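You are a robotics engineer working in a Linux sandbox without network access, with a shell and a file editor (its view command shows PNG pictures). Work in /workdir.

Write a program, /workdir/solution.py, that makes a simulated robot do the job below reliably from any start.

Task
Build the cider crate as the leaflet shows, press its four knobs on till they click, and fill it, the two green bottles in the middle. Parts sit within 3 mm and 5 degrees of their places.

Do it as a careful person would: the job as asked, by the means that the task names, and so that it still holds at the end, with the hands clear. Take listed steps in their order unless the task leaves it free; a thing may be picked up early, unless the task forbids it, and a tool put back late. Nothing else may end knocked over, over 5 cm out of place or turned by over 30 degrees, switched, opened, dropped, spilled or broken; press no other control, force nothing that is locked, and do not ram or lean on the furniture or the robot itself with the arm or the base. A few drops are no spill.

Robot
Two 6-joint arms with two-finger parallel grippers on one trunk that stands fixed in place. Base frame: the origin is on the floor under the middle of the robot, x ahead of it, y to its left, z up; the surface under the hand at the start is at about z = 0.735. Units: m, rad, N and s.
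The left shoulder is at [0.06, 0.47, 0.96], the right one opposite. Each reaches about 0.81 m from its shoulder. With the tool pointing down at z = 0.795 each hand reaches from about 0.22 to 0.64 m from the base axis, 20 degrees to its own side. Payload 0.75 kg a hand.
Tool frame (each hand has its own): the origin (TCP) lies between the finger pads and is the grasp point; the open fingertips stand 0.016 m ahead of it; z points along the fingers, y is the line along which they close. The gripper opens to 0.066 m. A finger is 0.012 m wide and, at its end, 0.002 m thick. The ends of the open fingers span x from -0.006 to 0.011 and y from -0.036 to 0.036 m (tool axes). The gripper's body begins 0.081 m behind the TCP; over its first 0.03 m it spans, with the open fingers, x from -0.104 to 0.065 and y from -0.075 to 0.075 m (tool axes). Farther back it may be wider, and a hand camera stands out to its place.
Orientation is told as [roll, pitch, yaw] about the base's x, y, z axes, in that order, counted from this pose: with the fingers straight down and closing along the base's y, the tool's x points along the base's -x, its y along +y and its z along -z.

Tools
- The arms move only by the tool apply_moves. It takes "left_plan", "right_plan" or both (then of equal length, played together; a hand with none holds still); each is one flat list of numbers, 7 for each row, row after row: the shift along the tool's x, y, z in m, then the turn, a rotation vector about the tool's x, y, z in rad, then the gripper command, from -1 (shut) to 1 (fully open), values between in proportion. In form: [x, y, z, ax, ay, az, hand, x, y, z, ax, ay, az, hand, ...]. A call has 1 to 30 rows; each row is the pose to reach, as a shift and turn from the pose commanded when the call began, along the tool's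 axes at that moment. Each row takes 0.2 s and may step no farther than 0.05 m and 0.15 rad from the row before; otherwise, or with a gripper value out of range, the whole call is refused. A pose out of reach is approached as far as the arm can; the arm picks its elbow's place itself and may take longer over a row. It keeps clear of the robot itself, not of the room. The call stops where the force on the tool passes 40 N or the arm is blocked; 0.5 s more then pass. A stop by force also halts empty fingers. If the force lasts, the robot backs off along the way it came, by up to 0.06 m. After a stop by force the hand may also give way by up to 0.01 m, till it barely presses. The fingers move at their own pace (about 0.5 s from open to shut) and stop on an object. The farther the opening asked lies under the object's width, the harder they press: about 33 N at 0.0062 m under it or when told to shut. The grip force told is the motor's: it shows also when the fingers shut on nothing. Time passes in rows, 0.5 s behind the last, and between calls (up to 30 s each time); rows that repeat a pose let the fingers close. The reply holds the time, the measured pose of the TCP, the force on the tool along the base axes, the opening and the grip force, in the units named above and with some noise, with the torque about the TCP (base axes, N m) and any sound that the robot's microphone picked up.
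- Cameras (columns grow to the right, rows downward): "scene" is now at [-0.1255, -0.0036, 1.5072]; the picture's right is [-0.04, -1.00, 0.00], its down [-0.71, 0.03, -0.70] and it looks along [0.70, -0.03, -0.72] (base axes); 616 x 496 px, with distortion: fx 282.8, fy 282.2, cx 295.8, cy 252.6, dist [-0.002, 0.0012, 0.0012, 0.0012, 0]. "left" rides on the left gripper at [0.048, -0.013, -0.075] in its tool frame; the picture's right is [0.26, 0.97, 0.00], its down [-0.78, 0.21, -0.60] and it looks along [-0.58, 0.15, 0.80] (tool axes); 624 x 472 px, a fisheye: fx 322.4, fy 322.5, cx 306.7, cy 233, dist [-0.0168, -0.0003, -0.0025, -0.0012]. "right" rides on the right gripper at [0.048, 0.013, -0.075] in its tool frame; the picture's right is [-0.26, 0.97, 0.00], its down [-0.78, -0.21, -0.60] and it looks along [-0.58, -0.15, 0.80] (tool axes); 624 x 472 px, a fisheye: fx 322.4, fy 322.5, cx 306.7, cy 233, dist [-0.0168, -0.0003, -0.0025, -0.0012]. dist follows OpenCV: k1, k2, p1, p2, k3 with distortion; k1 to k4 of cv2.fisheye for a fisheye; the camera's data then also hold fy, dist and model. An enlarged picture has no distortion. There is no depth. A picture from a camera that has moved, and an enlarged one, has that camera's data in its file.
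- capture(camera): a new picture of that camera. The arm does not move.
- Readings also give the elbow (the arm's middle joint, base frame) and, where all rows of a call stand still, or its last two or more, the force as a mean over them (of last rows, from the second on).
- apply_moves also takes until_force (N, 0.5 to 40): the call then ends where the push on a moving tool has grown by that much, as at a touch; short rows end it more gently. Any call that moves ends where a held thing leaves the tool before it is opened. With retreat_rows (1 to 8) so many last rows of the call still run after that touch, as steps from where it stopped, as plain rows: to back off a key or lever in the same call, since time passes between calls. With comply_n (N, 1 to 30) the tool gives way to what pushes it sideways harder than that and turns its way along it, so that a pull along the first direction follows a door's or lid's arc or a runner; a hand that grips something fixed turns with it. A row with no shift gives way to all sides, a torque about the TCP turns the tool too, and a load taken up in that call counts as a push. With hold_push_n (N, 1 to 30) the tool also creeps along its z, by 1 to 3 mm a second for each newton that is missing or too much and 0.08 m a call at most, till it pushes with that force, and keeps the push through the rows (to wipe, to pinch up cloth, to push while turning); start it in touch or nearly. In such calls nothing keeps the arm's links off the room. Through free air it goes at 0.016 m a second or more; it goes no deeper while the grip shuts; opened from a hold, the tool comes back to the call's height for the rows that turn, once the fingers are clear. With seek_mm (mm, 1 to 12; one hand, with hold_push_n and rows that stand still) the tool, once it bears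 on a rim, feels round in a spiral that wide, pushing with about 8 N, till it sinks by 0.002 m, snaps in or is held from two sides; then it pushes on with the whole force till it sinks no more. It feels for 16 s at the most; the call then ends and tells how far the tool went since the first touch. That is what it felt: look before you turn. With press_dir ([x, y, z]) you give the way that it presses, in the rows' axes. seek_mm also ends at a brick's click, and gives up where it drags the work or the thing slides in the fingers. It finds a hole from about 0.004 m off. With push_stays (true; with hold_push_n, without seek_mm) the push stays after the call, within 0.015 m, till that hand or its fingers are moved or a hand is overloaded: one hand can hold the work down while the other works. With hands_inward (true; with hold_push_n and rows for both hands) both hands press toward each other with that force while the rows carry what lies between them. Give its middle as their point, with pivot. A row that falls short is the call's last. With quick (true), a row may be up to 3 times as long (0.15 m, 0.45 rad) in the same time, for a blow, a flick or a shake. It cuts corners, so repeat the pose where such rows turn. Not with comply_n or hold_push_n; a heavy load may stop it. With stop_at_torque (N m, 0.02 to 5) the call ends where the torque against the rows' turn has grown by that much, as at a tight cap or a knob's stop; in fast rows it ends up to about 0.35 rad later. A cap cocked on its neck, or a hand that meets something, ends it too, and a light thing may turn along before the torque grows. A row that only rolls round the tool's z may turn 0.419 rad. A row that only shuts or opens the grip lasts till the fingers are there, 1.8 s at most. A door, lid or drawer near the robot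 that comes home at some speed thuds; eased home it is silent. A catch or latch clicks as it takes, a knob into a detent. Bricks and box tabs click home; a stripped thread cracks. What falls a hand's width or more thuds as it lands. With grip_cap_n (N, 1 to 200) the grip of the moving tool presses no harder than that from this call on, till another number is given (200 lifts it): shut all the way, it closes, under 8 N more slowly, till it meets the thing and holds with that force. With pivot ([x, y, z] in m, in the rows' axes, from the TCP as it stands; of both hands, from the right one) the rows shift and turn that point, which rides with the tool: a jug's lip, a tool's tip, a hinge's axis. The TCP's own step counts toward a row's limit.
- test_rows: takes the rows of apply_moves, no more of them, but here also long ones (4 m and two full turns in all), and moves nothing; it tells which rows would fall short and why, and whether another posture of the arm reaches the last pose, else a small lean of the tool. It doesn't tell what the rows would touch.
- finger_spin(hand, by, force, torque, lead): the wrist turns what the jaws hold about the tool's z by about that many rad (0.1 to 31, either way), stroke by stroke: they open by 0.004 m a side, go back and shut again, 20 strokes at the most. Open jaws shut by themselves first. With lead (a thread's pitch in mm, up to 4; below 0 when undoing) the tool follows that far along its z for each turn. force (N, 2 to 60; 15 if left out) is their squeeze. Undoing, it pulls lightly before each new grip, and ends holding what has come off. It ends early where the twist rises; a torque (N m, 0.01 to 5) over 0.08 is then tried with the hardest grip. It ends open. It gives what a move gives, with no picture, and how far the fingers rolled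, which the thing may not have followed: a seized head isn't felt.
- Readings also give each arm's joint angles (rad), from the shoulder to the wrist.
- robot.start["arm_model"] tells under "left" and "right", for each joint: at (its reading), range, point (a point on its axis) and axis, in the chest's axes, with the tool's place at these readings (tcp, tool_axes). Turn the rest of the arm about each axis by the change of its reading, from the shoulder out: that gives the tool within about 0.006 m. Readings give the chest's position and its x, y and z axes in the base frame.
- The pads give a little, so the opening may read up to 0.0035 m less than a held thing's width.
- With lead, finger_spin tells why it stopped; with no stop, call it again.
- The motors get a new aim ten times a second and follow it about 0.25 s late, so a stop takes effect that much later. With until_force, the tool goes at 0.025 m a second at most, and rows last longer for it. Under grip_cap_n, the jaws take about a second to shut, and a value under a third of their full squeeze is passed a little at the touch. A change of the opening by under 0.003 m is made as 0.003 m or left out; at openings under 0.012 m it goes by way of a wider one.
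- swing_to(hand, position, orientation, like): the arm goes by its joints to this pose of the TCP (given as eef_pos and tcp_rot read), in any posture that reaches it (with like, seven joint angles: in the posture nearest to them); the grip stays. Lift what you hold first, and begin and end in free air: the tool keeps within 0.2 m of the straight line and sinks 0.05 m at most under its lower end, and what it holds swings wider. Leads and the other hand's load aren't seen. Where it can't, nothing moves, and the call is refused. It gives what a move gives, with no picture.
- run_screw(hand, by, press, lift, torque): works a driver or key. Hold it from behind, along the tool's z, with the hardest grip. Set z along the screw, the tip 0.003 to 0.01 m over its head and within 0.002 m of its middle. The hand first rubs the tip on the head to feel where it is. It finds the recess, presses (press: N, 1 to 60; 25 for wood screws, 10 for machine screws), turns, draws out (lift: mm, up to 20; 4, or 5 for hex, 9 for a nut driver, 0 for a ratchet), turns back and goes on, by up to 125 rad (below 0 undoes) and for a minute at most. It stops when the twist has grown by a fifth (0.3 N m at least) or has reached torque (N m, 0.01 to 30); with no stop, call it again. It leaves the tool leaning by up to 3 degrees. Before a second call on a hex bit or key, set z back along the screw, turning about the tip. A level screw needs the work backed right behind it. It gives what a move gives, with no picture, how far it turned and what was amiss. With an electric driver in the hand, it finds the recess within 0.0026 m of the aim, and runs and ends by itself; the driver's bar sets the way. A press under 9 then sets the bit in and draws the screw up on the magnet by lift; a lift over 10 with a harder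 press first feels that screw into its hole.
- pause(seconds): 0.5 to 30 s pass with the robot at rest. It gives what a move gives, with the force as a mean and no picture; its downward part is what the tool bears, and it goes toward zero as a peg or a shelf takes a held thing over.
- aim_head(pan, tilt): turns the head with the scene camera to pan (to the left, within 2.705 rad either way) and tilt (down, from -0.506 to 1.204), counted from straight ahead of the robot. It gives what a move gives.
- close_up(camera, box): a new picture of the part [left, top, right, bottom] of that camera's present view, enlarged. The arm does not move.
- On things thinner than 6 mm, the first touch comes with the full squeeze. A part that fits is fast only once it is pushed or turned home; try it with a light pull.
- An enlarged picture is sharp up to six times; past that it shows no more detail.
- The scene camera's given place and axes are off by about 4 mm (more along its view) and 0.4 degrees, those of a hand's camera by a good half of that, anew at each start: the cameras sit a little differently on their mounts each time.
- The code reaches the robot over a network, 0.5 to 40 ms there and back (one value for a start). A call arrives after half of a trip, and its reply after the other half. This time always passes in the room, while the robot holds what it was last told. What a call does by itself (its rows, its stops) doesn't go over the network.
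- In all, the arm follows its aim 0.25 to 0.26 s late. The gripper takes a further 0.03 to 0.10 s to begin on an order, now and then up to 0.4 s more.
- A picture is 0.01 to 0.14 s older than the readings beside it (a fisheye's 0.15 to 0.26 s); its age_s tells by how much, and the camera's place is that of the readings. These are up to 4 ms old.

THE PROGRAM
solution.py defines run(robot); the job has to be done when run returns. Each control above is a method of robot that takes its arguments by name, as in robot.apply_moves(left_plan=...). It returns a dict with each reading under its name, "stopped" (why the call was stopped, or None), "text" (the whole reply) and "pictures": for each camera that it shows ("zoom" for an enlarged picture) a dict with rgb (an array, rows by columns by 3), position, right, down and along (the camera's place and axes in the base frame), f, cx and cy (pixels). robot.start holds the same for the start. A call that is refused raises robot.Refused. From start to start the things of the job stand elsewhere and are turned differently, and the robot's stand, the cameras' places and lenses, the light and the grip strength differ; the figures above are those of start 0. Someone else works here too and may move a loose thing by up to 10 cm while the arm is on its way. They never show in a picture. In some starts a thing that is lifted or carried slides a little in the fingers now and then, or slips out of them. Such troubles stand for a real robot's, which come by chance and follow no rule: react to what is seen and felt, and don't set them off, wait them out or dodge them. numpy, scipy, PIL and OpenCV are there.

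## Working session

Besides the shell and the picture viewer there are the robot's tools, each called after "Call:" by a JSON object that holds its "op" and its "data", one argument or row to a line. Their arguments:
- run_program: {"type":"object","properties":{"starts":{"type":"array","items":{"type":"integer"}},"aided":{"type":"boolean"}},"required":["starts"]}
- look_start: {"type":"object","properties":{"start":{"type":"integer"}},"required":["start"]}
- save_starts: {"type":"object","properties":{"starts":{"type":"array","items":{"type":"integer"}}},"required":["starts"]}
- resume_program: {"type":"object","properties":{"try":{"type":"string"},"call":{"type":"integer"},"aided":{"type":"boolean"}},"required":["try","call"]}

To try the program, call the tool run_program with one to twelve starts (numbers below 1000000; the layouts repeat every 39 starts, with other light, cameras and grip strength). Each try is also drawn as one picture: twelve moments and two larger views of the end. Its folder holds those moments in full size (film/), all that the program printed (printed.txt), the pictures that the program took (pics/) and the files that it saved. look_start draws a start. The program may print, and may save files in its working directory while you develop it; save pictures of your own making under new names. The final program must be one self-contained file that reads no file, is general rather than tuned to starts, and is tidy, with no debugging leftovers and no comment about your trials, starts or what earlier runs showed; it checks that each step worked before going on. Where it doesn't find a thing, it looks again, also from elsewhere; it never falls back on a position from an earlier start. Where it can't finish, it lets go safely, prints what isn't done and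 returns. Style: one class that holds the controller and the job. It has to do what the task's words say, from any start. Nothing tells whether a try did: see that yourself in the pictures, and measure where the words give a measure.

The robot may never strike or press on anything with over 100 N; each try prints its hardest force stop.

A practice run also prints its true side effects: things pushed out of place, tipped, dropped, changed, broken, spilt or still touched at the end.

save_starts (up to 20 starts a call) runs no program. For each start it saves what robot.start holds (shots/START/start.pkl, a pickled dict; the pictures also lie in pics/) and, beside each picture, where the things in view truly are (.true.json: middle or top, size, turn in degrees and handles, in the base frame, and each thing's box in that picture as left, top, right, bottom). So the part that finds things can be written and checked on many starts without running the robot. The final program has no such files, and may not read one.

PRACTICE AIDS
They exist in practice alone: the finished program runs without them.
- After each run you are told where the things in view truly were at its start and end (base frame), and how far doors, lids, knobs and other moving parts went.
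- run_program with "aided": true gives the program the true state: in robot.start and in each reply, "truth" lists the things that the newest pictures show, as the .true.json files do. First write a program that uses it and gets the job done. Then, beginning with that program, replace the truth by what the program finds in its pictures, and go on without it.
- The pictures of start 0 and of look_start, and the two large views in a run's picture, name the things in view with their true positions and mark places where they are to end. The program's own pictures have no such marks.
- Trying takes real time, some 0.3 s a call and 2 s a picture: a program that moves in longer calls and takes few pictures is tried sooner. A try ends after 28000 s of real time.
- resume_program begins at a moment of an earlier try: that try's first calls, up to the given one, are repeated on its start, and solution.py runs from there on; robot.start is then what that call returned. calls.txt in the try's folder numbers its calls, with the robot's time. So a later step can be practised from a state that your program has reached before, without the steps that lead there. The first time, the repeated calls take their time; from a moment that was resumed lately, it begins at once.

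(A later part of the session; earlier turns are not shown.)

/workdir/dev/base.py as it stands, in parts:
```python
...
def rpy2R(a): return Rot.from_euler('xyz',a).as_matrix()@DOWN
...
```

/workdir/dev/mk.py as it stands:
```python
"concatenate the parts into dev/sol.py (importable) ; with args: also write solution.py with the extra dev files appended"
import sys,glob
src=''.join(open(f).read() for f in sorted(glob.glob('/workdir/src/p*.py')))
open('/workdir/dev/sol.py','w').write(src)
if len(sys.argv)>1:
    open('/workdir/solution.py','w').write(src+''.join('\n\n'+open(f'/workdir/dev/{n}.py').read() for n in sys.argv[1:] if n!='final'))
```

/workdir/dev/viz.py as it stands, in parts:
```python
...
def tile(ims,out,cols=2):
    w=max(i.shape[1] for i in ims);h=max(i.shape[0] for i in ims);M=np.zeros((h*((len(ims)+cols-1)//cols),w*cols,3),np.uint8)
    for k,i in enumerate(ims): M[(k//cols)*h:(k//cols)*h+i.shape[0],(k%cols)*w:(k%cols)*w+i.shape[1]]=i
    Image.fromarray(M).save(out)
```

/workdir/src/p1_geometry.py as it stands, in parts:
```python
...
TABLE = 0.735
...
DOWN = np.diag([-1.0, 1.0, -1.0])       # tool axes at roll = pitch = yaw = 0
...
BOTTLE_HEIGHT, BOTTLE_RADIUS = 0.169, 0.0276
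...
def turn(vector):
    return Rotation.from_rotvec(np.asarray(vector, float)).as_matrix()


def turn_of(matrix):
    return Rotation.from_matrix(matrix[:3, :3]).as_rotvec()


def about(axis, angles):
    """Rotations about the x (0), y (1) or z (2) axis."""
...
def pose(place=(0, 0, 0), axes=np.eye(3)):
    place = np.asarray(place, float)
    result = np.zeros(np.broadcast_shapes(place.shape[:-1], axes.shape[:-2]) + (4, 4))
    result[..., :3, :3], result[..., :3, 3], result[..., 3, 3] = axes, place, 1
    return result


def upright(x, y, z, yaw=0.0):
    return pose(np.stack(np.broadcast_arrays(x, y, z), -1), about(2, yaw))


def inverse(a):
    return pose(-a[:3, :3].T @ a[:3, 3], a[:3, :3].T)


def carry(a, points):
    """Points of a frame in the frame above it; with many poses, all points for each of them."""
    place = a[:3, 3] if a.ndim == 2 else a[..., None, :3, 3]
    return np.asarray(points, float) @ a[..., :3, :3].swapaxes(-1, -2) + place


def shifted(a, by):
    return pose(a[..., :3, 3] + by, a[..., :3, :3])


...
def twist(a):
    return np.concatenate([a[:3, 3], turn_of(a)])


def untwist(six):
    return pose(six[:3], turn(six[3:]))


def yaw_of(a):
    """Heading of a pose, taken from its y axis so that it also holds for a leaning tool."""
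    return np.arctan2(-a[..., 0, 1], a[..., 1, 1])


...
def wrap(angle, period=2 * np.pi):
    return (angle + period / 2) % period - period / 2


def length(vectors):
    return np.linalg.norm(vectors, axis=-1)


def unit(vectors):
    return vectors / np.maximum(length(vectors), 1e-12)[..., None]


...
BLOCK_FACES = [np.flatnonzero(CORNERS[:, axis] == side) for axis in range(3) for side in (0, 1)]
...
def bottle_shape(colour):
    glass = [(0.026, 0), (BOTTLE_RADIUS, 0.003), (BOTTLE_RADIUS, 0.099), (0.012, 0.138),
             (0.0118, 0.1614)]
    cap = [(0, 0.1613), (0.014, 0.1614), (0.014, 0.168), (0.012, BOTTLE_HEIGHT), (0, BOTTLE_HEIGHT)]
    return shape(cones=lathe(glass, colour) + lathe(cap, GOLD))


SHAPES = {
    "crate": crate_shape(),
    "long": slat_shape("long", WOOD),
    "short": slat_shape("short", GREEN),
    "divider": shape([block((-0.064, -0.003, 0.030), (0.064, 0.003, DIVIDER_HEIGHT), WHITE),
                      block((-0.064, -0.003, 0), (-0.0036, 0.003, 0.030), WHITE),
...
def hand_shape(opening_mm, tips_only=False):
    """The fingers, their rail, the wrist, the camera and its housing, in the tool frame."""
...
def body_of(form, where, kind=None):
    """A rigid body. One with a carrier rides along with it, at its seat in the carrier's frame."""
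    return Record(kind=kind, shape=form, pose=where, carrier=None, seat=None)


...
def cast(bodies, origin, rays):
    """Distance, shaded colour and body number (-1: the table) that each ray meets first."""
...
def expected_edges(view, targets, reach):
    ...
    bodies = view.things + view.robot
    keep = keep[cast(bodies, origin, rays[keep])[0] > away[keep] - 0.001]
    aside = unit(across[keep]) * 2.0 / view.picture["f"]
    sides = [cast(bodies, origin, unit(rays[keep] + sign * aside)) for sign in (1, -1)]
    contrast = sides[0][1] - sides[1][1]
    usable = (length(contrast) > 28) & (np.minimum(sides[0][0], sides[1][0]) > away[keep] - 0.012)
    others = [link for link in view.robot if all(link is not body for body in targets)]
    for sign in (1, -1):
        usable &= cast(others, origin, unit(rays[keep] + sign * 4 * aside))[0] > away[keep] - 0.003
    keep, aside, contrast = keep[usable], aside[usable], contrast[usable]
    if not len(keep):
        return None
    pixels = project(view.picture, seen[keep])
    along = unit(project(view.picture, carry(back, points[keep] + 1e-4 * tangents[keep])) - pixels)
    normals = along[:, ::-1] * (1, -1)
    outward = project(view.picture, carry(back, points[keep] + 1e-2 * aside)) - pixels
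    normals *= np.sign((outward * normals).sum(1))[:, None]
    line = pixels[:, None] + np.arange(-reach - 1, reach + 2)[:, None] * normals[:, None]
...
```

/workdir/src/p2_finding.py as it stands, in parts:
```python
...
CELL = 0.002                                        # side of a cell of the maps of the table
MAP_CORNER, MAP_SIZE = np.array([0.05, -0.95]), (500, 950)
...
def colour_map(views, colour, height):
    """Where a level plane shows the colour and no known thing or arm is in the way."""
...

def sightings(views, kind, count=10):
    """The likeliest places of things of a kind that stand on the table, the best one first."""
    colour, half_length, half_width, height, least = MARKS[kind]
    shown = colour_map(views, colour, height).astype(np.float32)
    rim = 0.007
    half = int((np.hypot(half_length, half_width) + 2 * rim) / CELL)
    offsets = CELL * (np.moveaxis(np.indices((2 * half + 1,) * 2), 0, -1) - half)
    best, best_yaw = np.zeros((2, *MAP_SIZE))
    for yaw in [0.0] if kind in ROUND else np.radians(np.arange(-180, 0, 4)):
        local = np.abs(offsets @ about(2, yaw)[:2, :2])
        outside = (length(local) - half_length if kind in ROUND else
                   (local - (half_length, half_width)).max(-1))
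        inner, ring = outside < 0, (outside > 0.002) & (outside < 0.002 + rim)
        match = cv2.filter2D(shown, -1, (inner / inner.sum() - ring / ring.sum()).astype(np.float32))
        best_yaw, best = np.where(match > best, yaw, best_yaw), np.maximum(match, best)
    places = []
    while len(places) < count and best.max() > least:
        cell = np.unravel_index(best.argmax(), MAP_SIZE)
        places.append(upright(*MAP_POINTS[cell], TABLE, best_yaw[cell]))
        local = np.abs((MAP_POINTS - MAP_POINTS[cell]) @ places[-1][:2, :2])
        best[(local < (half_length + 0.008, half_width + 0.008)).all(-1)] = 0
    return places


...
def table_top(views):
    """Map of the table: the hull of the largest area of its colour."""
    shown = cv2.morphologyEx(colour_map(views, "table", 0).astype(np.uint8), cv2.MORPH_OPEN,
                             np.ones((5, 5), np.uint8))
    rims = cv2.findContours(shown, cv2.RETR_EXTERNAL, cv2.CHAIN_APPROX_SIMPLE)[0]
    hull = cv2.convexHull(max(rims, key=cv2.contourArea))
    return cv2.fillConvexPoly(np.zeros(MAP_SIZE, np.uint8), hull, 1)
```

View /workdir/v/a.png

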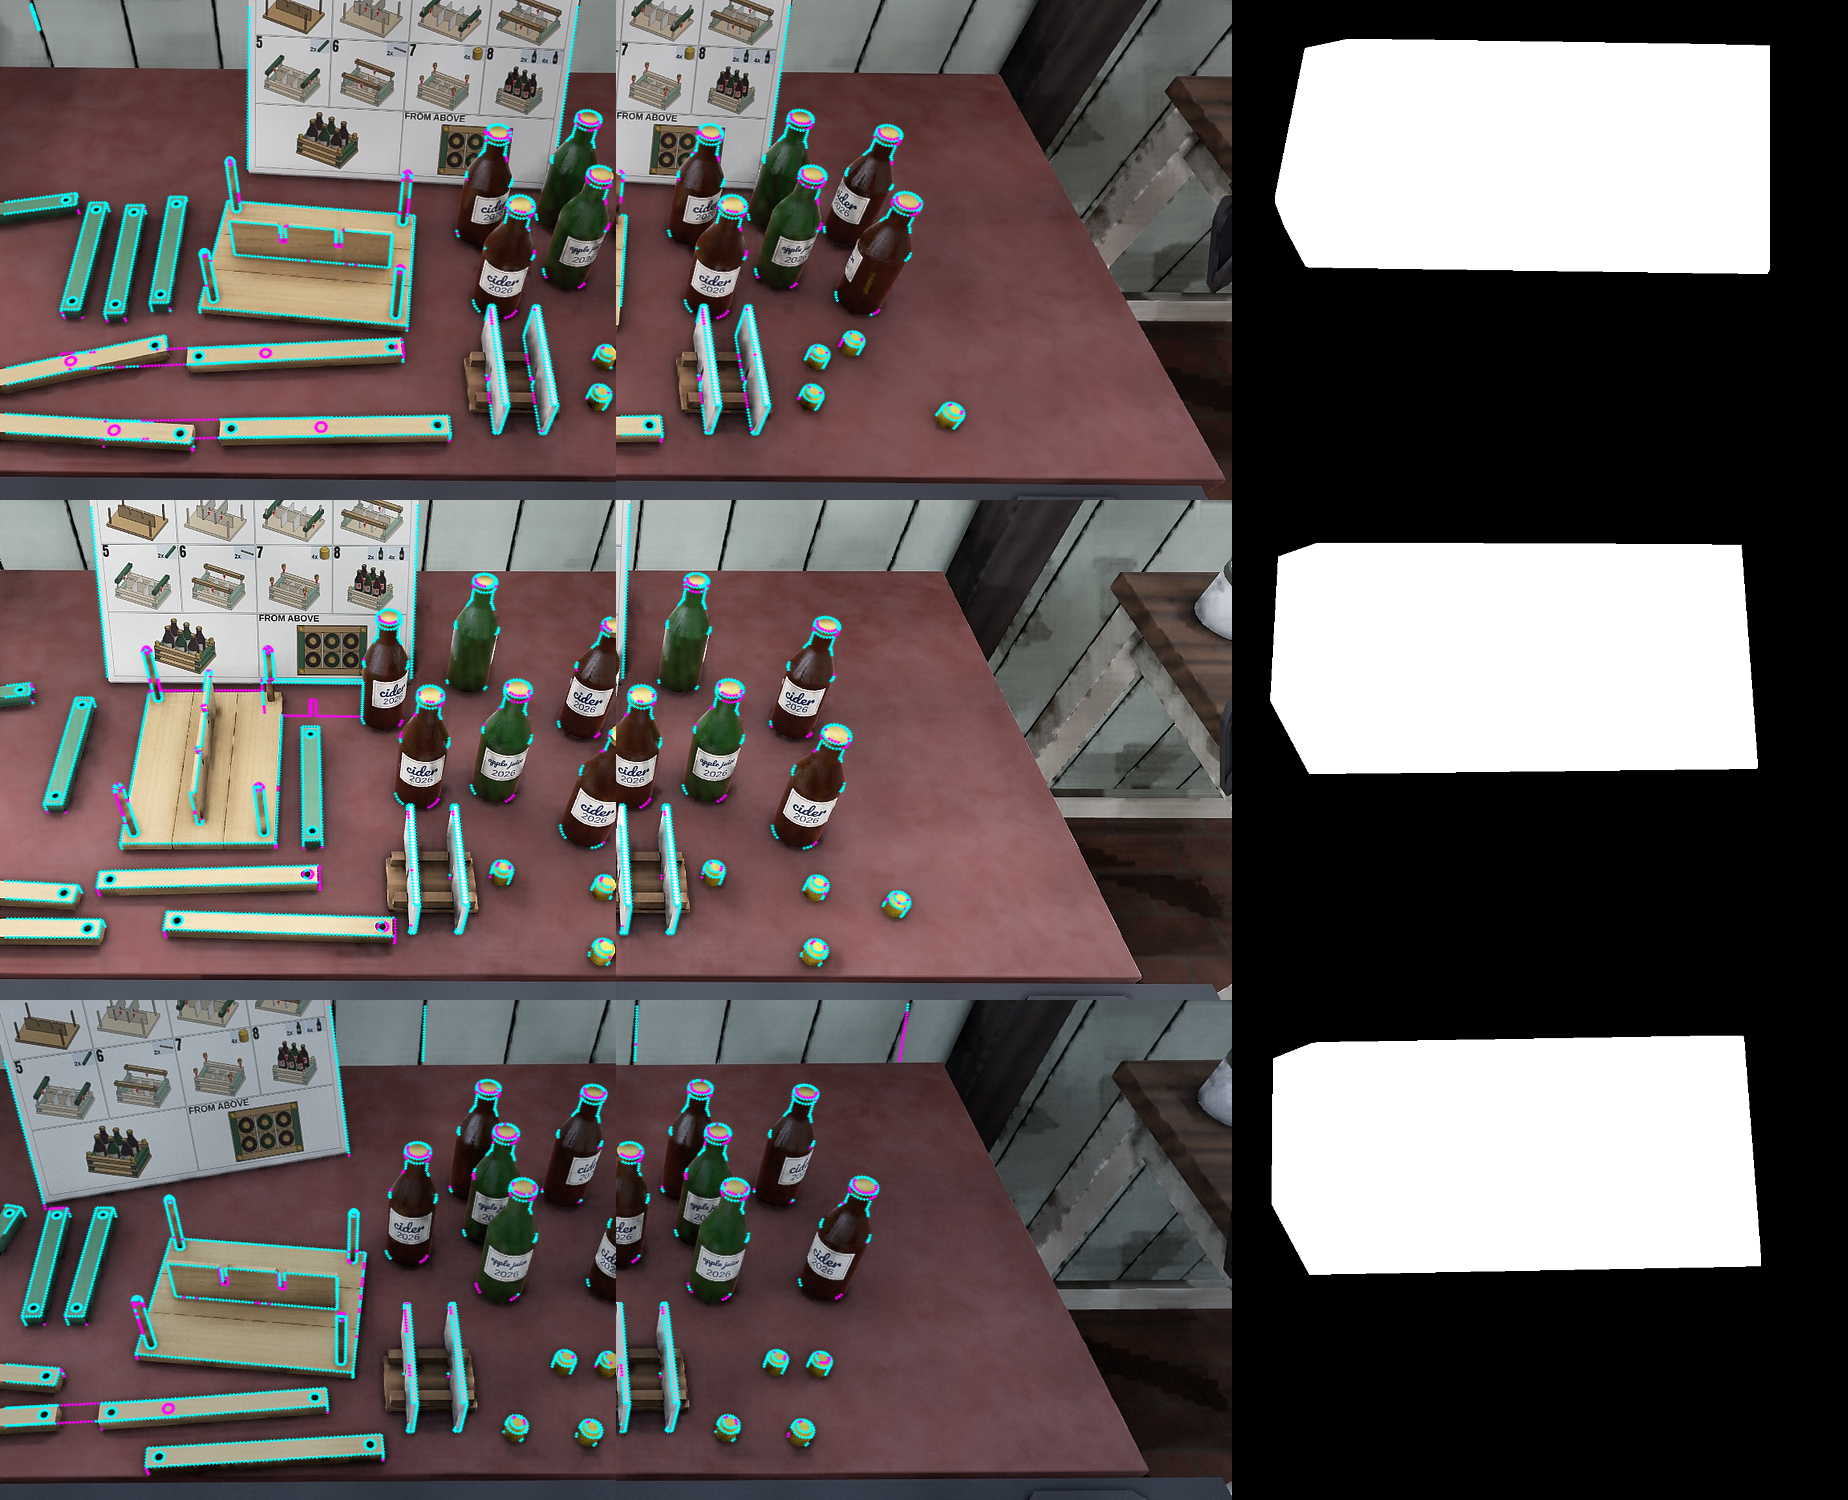

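```bash
cd /workdir && python - <<'E'
s=open('src/p1_geometry.py').read()
def rep(a,b):
    global s
    assert s.count(a)==1,a
    s=s.replace(a,b)
rep('''        usable &= cast(others, origin, unit(rays[keep] + sign * 4 * aside))[0] > away[keep] - 0.003
''','''        depth, _, link = cast(others, origin, unit(rays[keep] + sign * 4 * aside))
        usable &= (link < 0) | (depth > away[keep] - 0.003)
''')
rep('''(0.014, 0.1614), (0.014, 0.168), (0.012, BOTTLE_HEIGHT), (0, BOTTLE_HEIGHT)]''','''(0.0142, 0.1614), (0.0134, 0.1685), (0, BOTTLE_HEIGHT)]''')
open('src/p1_geometry.py','w').write(s)
s=open('src/p2_finding.py').read()
rep('''def sightings(views, kind, count=10):''','''def sightings(views, kind, table, count):''')
rep('''    shown = colour_map(views, colour, height).astype(np.float32)
''','''    shown = colour_map(views, colour, height).astype(np.float32)
''')
rep('''        best_yaw, best = np.where(match > best, yaw, best_yaw), np.maximum(match, best)
''','''        best_yaw[match > best] = yaw
        best = np.maximum(match, best)
    best *= table > 0.01
''')
rep('''    """Map of the table: the hull of the largest area of its colour."""''','''    """Map of how far inside the table's edge each cell lies, from the hull of the table's colour."""''')
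rep('''    return cv2.fillConvexPoly(np.zeros(MAP_SIZE, np.uint8), hull, 1)
''','''    inside = cv2.fillConvexPoly(np.zeros(MAP_SIZE, np.uint8), hull, 1)
    return CELL * cv2.distanceTransform(inside, cv2.DIST_L2, 5)
''')
open('src/p2_finding.py','w').write(s)
E
cat > src/p3_arms.py <<'E'


# ---------------------------------------------------------------- arms

UPPER_ARM, FOREARM, HAND, CRANK = 0.3059, 0.300, 0.1997, 0.1957
FULL_OPENING = 0.066
REACH = 0.594                           # from shoulder to wrist, with the elbow still a little bent
JOINT_LOW = np.array([-2.0, -1.6, CRANK + 0.25, -2.4, 0.22, -2.9])
JOINT_HIGH = np.array([2.0, 1.2, 2.7, 2.4, 2.1, 2.9])
STIFFNESS = np.array([43.0, 265.0, 227.0, 10.4, 37.0, 10.4])        # N m per rad

# An arm's errors: six joint offsets, a shift of its base, a lasting offset of the tool, and a
# passing one that holds only near the posture and load at which it was seen.
ERROR_SPREAD = np.array([0.02, 0.025, 0.03, 0.05, 0.05, 0.05] + [0.005] * 3 +
                        [0.003] * 3 + [0.03] * 3 + [0.0012] * 3 + [0.005] * 3)
PASSING = slice(15, 21)


def link_poses(arm, joints):
    """Poses of upper arm, forearm and tool, as the joint readings have them."""
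    q = np.moveaxis(joints, -1, 0)
    swing = about(2, q[0])
    upper, fore = swing @ about(1, q[1] + CRANK), swing @ about(1, q[1] + q[2])
    tool = fore @ about(2, q[3]) @ about(1, q[4]) @ about(2, q[5])
    elbow = arm.shoulder + UPPER_ARM * upper[..., 2]
    return (pose(arm.shoulder, upper), pose(elbow, fore),
            pose(elbow + FOREARM * fore[..., 2] + HAND * tool[..., 2], tool))


def wrist_of(arm, tools):
    return tools[..., :3, 3] - HAND * tools[..., :3, 2] - arm.shoulder


def joints_of(arm, tools):
    """The joint readings at which the tool reads these poses; the arm stretches if out of reach."""
    x, y, z = np.moveaxis(wrist_of(arm, tools), -1, 0)
    square = x * x + y * y + z * z
    bend = np.arccos(np.clip((square - UPPER_ARM ** 2 - FOREARM ** 2) / (2 * UPPER_ARM * FOREARM), -1, 1))
    lean = (np.arctan2(np.hypot(x, y), z) -
            np.arctan2(FOREARM * np.sin(bend), UPPER_ARM + FOREARM * np.cos(bend)))
    swing = np.arctan2(y, x)
    m = (about(2, swing) @ about(1, lean + bend)).swapaxes(-1, -2) @ tools[..., :3, :3]
    return np.stack([swing, lean - CRANK, bend + CRANK, np.arctan2(m[..., 1, 2], m[..., 0, 2]),
                     np.arccos(np.clip(m[..., 2, 2], -1, 1)),
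                     np.arctan2(m[..., 2, 1], -m[..., 2, 0])], -1)


def true_tool(arm, joints, errors):
    tool = link_poses(arm, joints + errors[:6])[2]
    return shifted(tool, errors[6:9]) @ untwist(errors[9:15] + errors[PASSING])


def joints_for(arm, tools):
    """The joint readings at which the tool truly has these poses, as far as its errors are known."""
    errors = arm.errors
    tools = shifted(tools, -errors[6:9]) @ inverse(untwist(errors[9:15] + errors[PASSING]))
    return joints_of(arm, tools) - errors[:6]


def error_slopes(arm):
    """How the tool's true pose, along its own axes, depends on the arm's errors."""
    back = inverse(true_tool(arm, arm.joints, arm.errors))
    return np.array([twist(back @ true_tool(arm, arm.joints, arm.errors + 1e-6 * change))
                     for change in np.eye(len(arm.errors))]).T / 1e-6


def joint_lag(arm, joints, headings, load):
    """How far the aim must lead the joints to bear gravity, friction and a load (N, downward)."""
    _, fore, tool = link_poses(arm, joints)
    nudged = link_poses(arm, joints[:, None] + 1e-6 * np.eye(6))[2]
    lever = (nudged[..., 2, 3] - tool[:, None, 2, 3]) / 1e-6
    hand_out = -lever[:, 2] - FOREARM * length(fore[:, :2, 2])
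    outer = -lever[:, 2] - 0.7 * hand_out
    whole = lever[:, 2] - lever[:, 1] + 0.55 * outer + 0.035 * hand_out
    sag = lever * (0, 0, 0, 0.029, 0.018, 0)
    sag[:, 1], sag[:, 2] = -0.042 * whole - 0.004, 0.022 - 0.105 * outer
    friction = np.tile((0.0017, 0.006, 0.006, 0.0027, 0.0032, 0.0025), (len(joints), 1))
    friction[:, 1] += 0.020 * whole
    return sag + headings * friction + load * lever / STIFFNESS


def strain(arm, tools):
    """How awkward tool poses are for an arm: 0 when easy, infinite when it cannot take them."""
    joints = joints_for(arm, tools)
    slack = np.minimum(joints - JOINT_LOW, JOINT_HIGH - joints)
    tight = np.clip(1 - slack / (0.3, 0.2, 0.5, 1.3, 0.35, 1.2), 0, None)
    return np.where(slack.min(-1) > 0, (tight ** 2).sum(-1), np.inf)


def tool_at(place, yaw, lean=0.0):
    """A tool pose whose fingers lean from straight down toward the heading yaw."""
    return pose(place, about(2, yaw) @ about(1, -np.asarray(lean)) @ DOWN)


def sweep(arm, start, end, step):
    """Tool poses from one pose to another, by the way round that the wrist can roll."""
    bearings = [np.arctan2(*wrist_of(arm, tool)[1::-1]) for tool in (start, end)]
    rolls = [wrap(yaw_of(tool) - bearing) for tool, bearing in zip((start, end), bearings)]
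    spin = rolls[1] + bearings[1] - rolls[0] - bearings[0]
    rest = turn_of(start[:3, :3].T @ about(2, -spin) @ end[:3, :3])
    shift = end[:3, 3] - start[:3, 3]
    count = int(np.ceil(max(length(shift), 0.22 * np.hypot(spin, length(rest)), 1e-6) / step))
    share = np.arange(1, count + 1)[:, None] / count
    return pose(start[:3, 3] + share * shift,
                about(2, share[:, 0] * spin) @ start[:3, :3] @ turn(share * rest))


def within_reach(arm, tools, reach):
    """The poses, drawn in level toward the shoulder wherever the wrist would be too far out."""
    wrist = wrist_of(arm, tools)
    allowed = np.sqrt(np.maximum(reach ** 2 - wrist[..., 2] ** 2, 0.01))
    excess = np.maximum(length(wrist[..., :2]) - allowed, 0)
    return shifted(tools, -excess[..., None] * unit(wrist * (1, 1, 0)))


# ---------------------------------------------------------------- room to move

MARGINS = np.array([0.0, 0.002, 0.004, 0.008, 0.014, 0.022])
CROWDING = np.array([np.inf, 3.0, 1.5, 0.7, 0.3, 0.1, 0.0])     # cost by the number of margins kept


def solids(form):
    """Point sets whose hulls together cover a shape; cones come in slices."""
    angle = np.linspace(0, 2 * np.pi, 12, endpoint=False)
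    circle = 1.02 * np.column_stack([np.cos(angle), np.sin(angle), 0 * angle])
    result = []
    for corners in form.corners:
        lower, upper = corners[0::2], corners[1::2]
        count = 1 + int(length((upper - lower)[:, :2]).max() / 0.01)
        result += [np.vstack([lower + (upper - lower) * (k + j) / count for j in (0, 1)])
                   for k in range(count)]
    for x, y, z0, z1, r0, r1 in form.cones[:, :6]:
        count = 1 + int(min(abs(r1 - r0), z1 - z0) / 0.004)
        rims = [(x, y, z0 + (z1 - z0) * k / count) + (r0 + (r1 - r0) * k / count) * circle
                for k in range(count + 1)]
        result += [np.vstack(pair) for pair in zip(rims, rims[1:])]
    return result


def height_maps(bodies):
    """For each of the margins, the height below which a point comes too near to a body."""
    top = np.zeros(MAP_SIZE, np.float32)
    pieces = [carry(body.pose, solid) for body in bodies for solid in solids(body.shape)]
    for piece in sorted(pieces, key=lambda points: points[:, 2].max()):
        cells = np.rint(16 * (piece[:, 1::-1] - MAP_CORNER[::-1]) / CELL).astype(np.int32)
        cv2.fillConvexPoly(top, cv2.convexHull(cells), piece[:, 2].max(), shift=4)
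    maps = []
    for margin in MARGINS:
        disc = cv2.getStructuringElement(cv2.MORPH_ELLIPSE, (2 * round(margin / CELL) + 1,) * 2)
        maps.append(np.maximum(cv2.dilate(top, disc) + 0.3 * margin, TABLE - 0.001))
    return np.array(maps)


def read_map(maps, points):
    cells = np.rint((points[..., :2] - MAP_CORNER) / CELL).astype(int)
    return maps[..., cells[..., 0].clip(0, MAP_SIZE[0] - 1), cells[..., 1].clip(0, MAP_SIZE[1] - 1)]


def crowding(maps, points):
    """Cost of how near each set of points comes to the bodies: infinite where it touches one."""
    return CROWDING[(points[..., 2] > read_map(maps, points)).all(-1).sum(0)]


def skin(form, spacing=0.012):
    """Points all over a shape's surface, close enough that no post can pass between them."""
    points = [form.points[::2]]
    for corners, face in product(form.corners, BLOCK_FACES):
        a, b, c, d = corners[face]
        u, v = (np.linspace(0, 1, 2 + int(length(side) / spacing))[:, None] for side in (b - a, c - a))
        near, far = a + u * (b - a), c + u * (d - c)
        points.append((near + v[:, None] * (far - near)).reshape(-1, 3))
    points = np.concatenate(points)
    return points[np.unique(np.rint(points / (spacing / 2)), axis=0, return_index=True)[1]]


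@lru_cache(maxsize=None)
def hand_skin(opening_mm):
    return skin(hand_shape(opening_mm))


def arm_points(arm, tools, opening):
    """Points of the hand and along the forearm's underside, for each pose of the tool."""
    fore = link_poses(arm, joints_for(arm, tools) + arm.errors[:6])[1]
    under = [(0.036, y, z) for y in (-0.025, 0, 0.025) for z in np.linspace(0.1, FOREARM + 0.03, 12)]
    return np.concatenate([carry(tools, hand_skin(round(1000 * opening))), carry(fore, under)], -2)
E
python dev/mk.py && python - <<'E'
import sys,pickle,time; sys.path[:0]=['/workdir/dev']
from sol import *
import base
np.set_printoptions(precision=4,suppress=True,linewidth=200)
print(len(hand_skin(40)),len(skin(SHAPES['crate'])),len(skin(SHAPES['long'])),len(skin(SHAPES['brown'])))
# shoulder and link lengths over the starts, and the lag model against the logs
for s in (0,5,17,30):
    d=pickle.load(open(f'/workdir/shots/{s}/start.pkl','rb')); m=d['arm_model']['left']; P=np.array(m['point'])
    print(d['chest position']+P[1],length(P[3]-P[1]),length(P[5]-P[3]),length(m['tcp']-P[5]))
R=[]
for s in (1,2,3):
    L=pickle.load(open(f'/workdir/runs/006_start{s}/log.pkl','rb'))
    for h,sd in (('left',1),('right',-1)):
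        arm=Record(shoulder=np.array([.06,.47*sd,.96])); prev=None
        for l in L:
            if l.get('hand')==h:
                M=pose(l[h+'_eef_pos'],base.rpy2R(l[h+'_tcp_rot'])); q=joints_of(arm,M); qc=joints_of(arm,l['cmd'][h])
                assert np.abs(link_poses(arm,q)[2]-M).max()<1e-9
                if prev is not None and l['tag']=='small':
                    e=qc-q-joint_lag(arm,q[None],np.sign(q-prev),0)[0]; R.append(np.where(abs(q-prev)>.003,e,np.nan))
                prev=q
print(np.nanmean(R,0)*1e3,np.nanstd(R,0)*1e3); print(q,l[h+'_joint angles'])
t=time.time(); m=height_maps([body_of(SHAPES[k],upright(.5,.3*i-.6,TABLE,.3)) for i,k in enumerate(('crate','leaflet','brown','long','knob'))]); print(time.time()-t,m.shape)
E
```

```text
1243 1161 274 92
[0.06   0.47   0.9599] 0.3058476908528165 0.30004742958405756 0.1997269385936709
[0.0599 0.4698 0.96  ] 0.30585823513516847 0.29998008267216675 0.19972315839681687
[0.0598 0.4701 0.9599] 0.3058377020578071 0.30003914744579585 0.19973217066862314
[0.0598 0.47   0.96  ] 0.30583451407583157 0.29995147940958716 0.19972566184644377
[ 0.1897 -0.0125  1.0414  0.0562 -0.4747  0.0243] [1.8815 3.9785 5.5337 3.4373 4.2504 4.1837]
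[-0.3901 -0.502   2.0934  0.0022  1.5684 -0.3921] [-0.389, -0.503, 0.0, 2.094, 0.002, 1.569, -0.391]
0.06852102279663086 (6, 500, 950)
```

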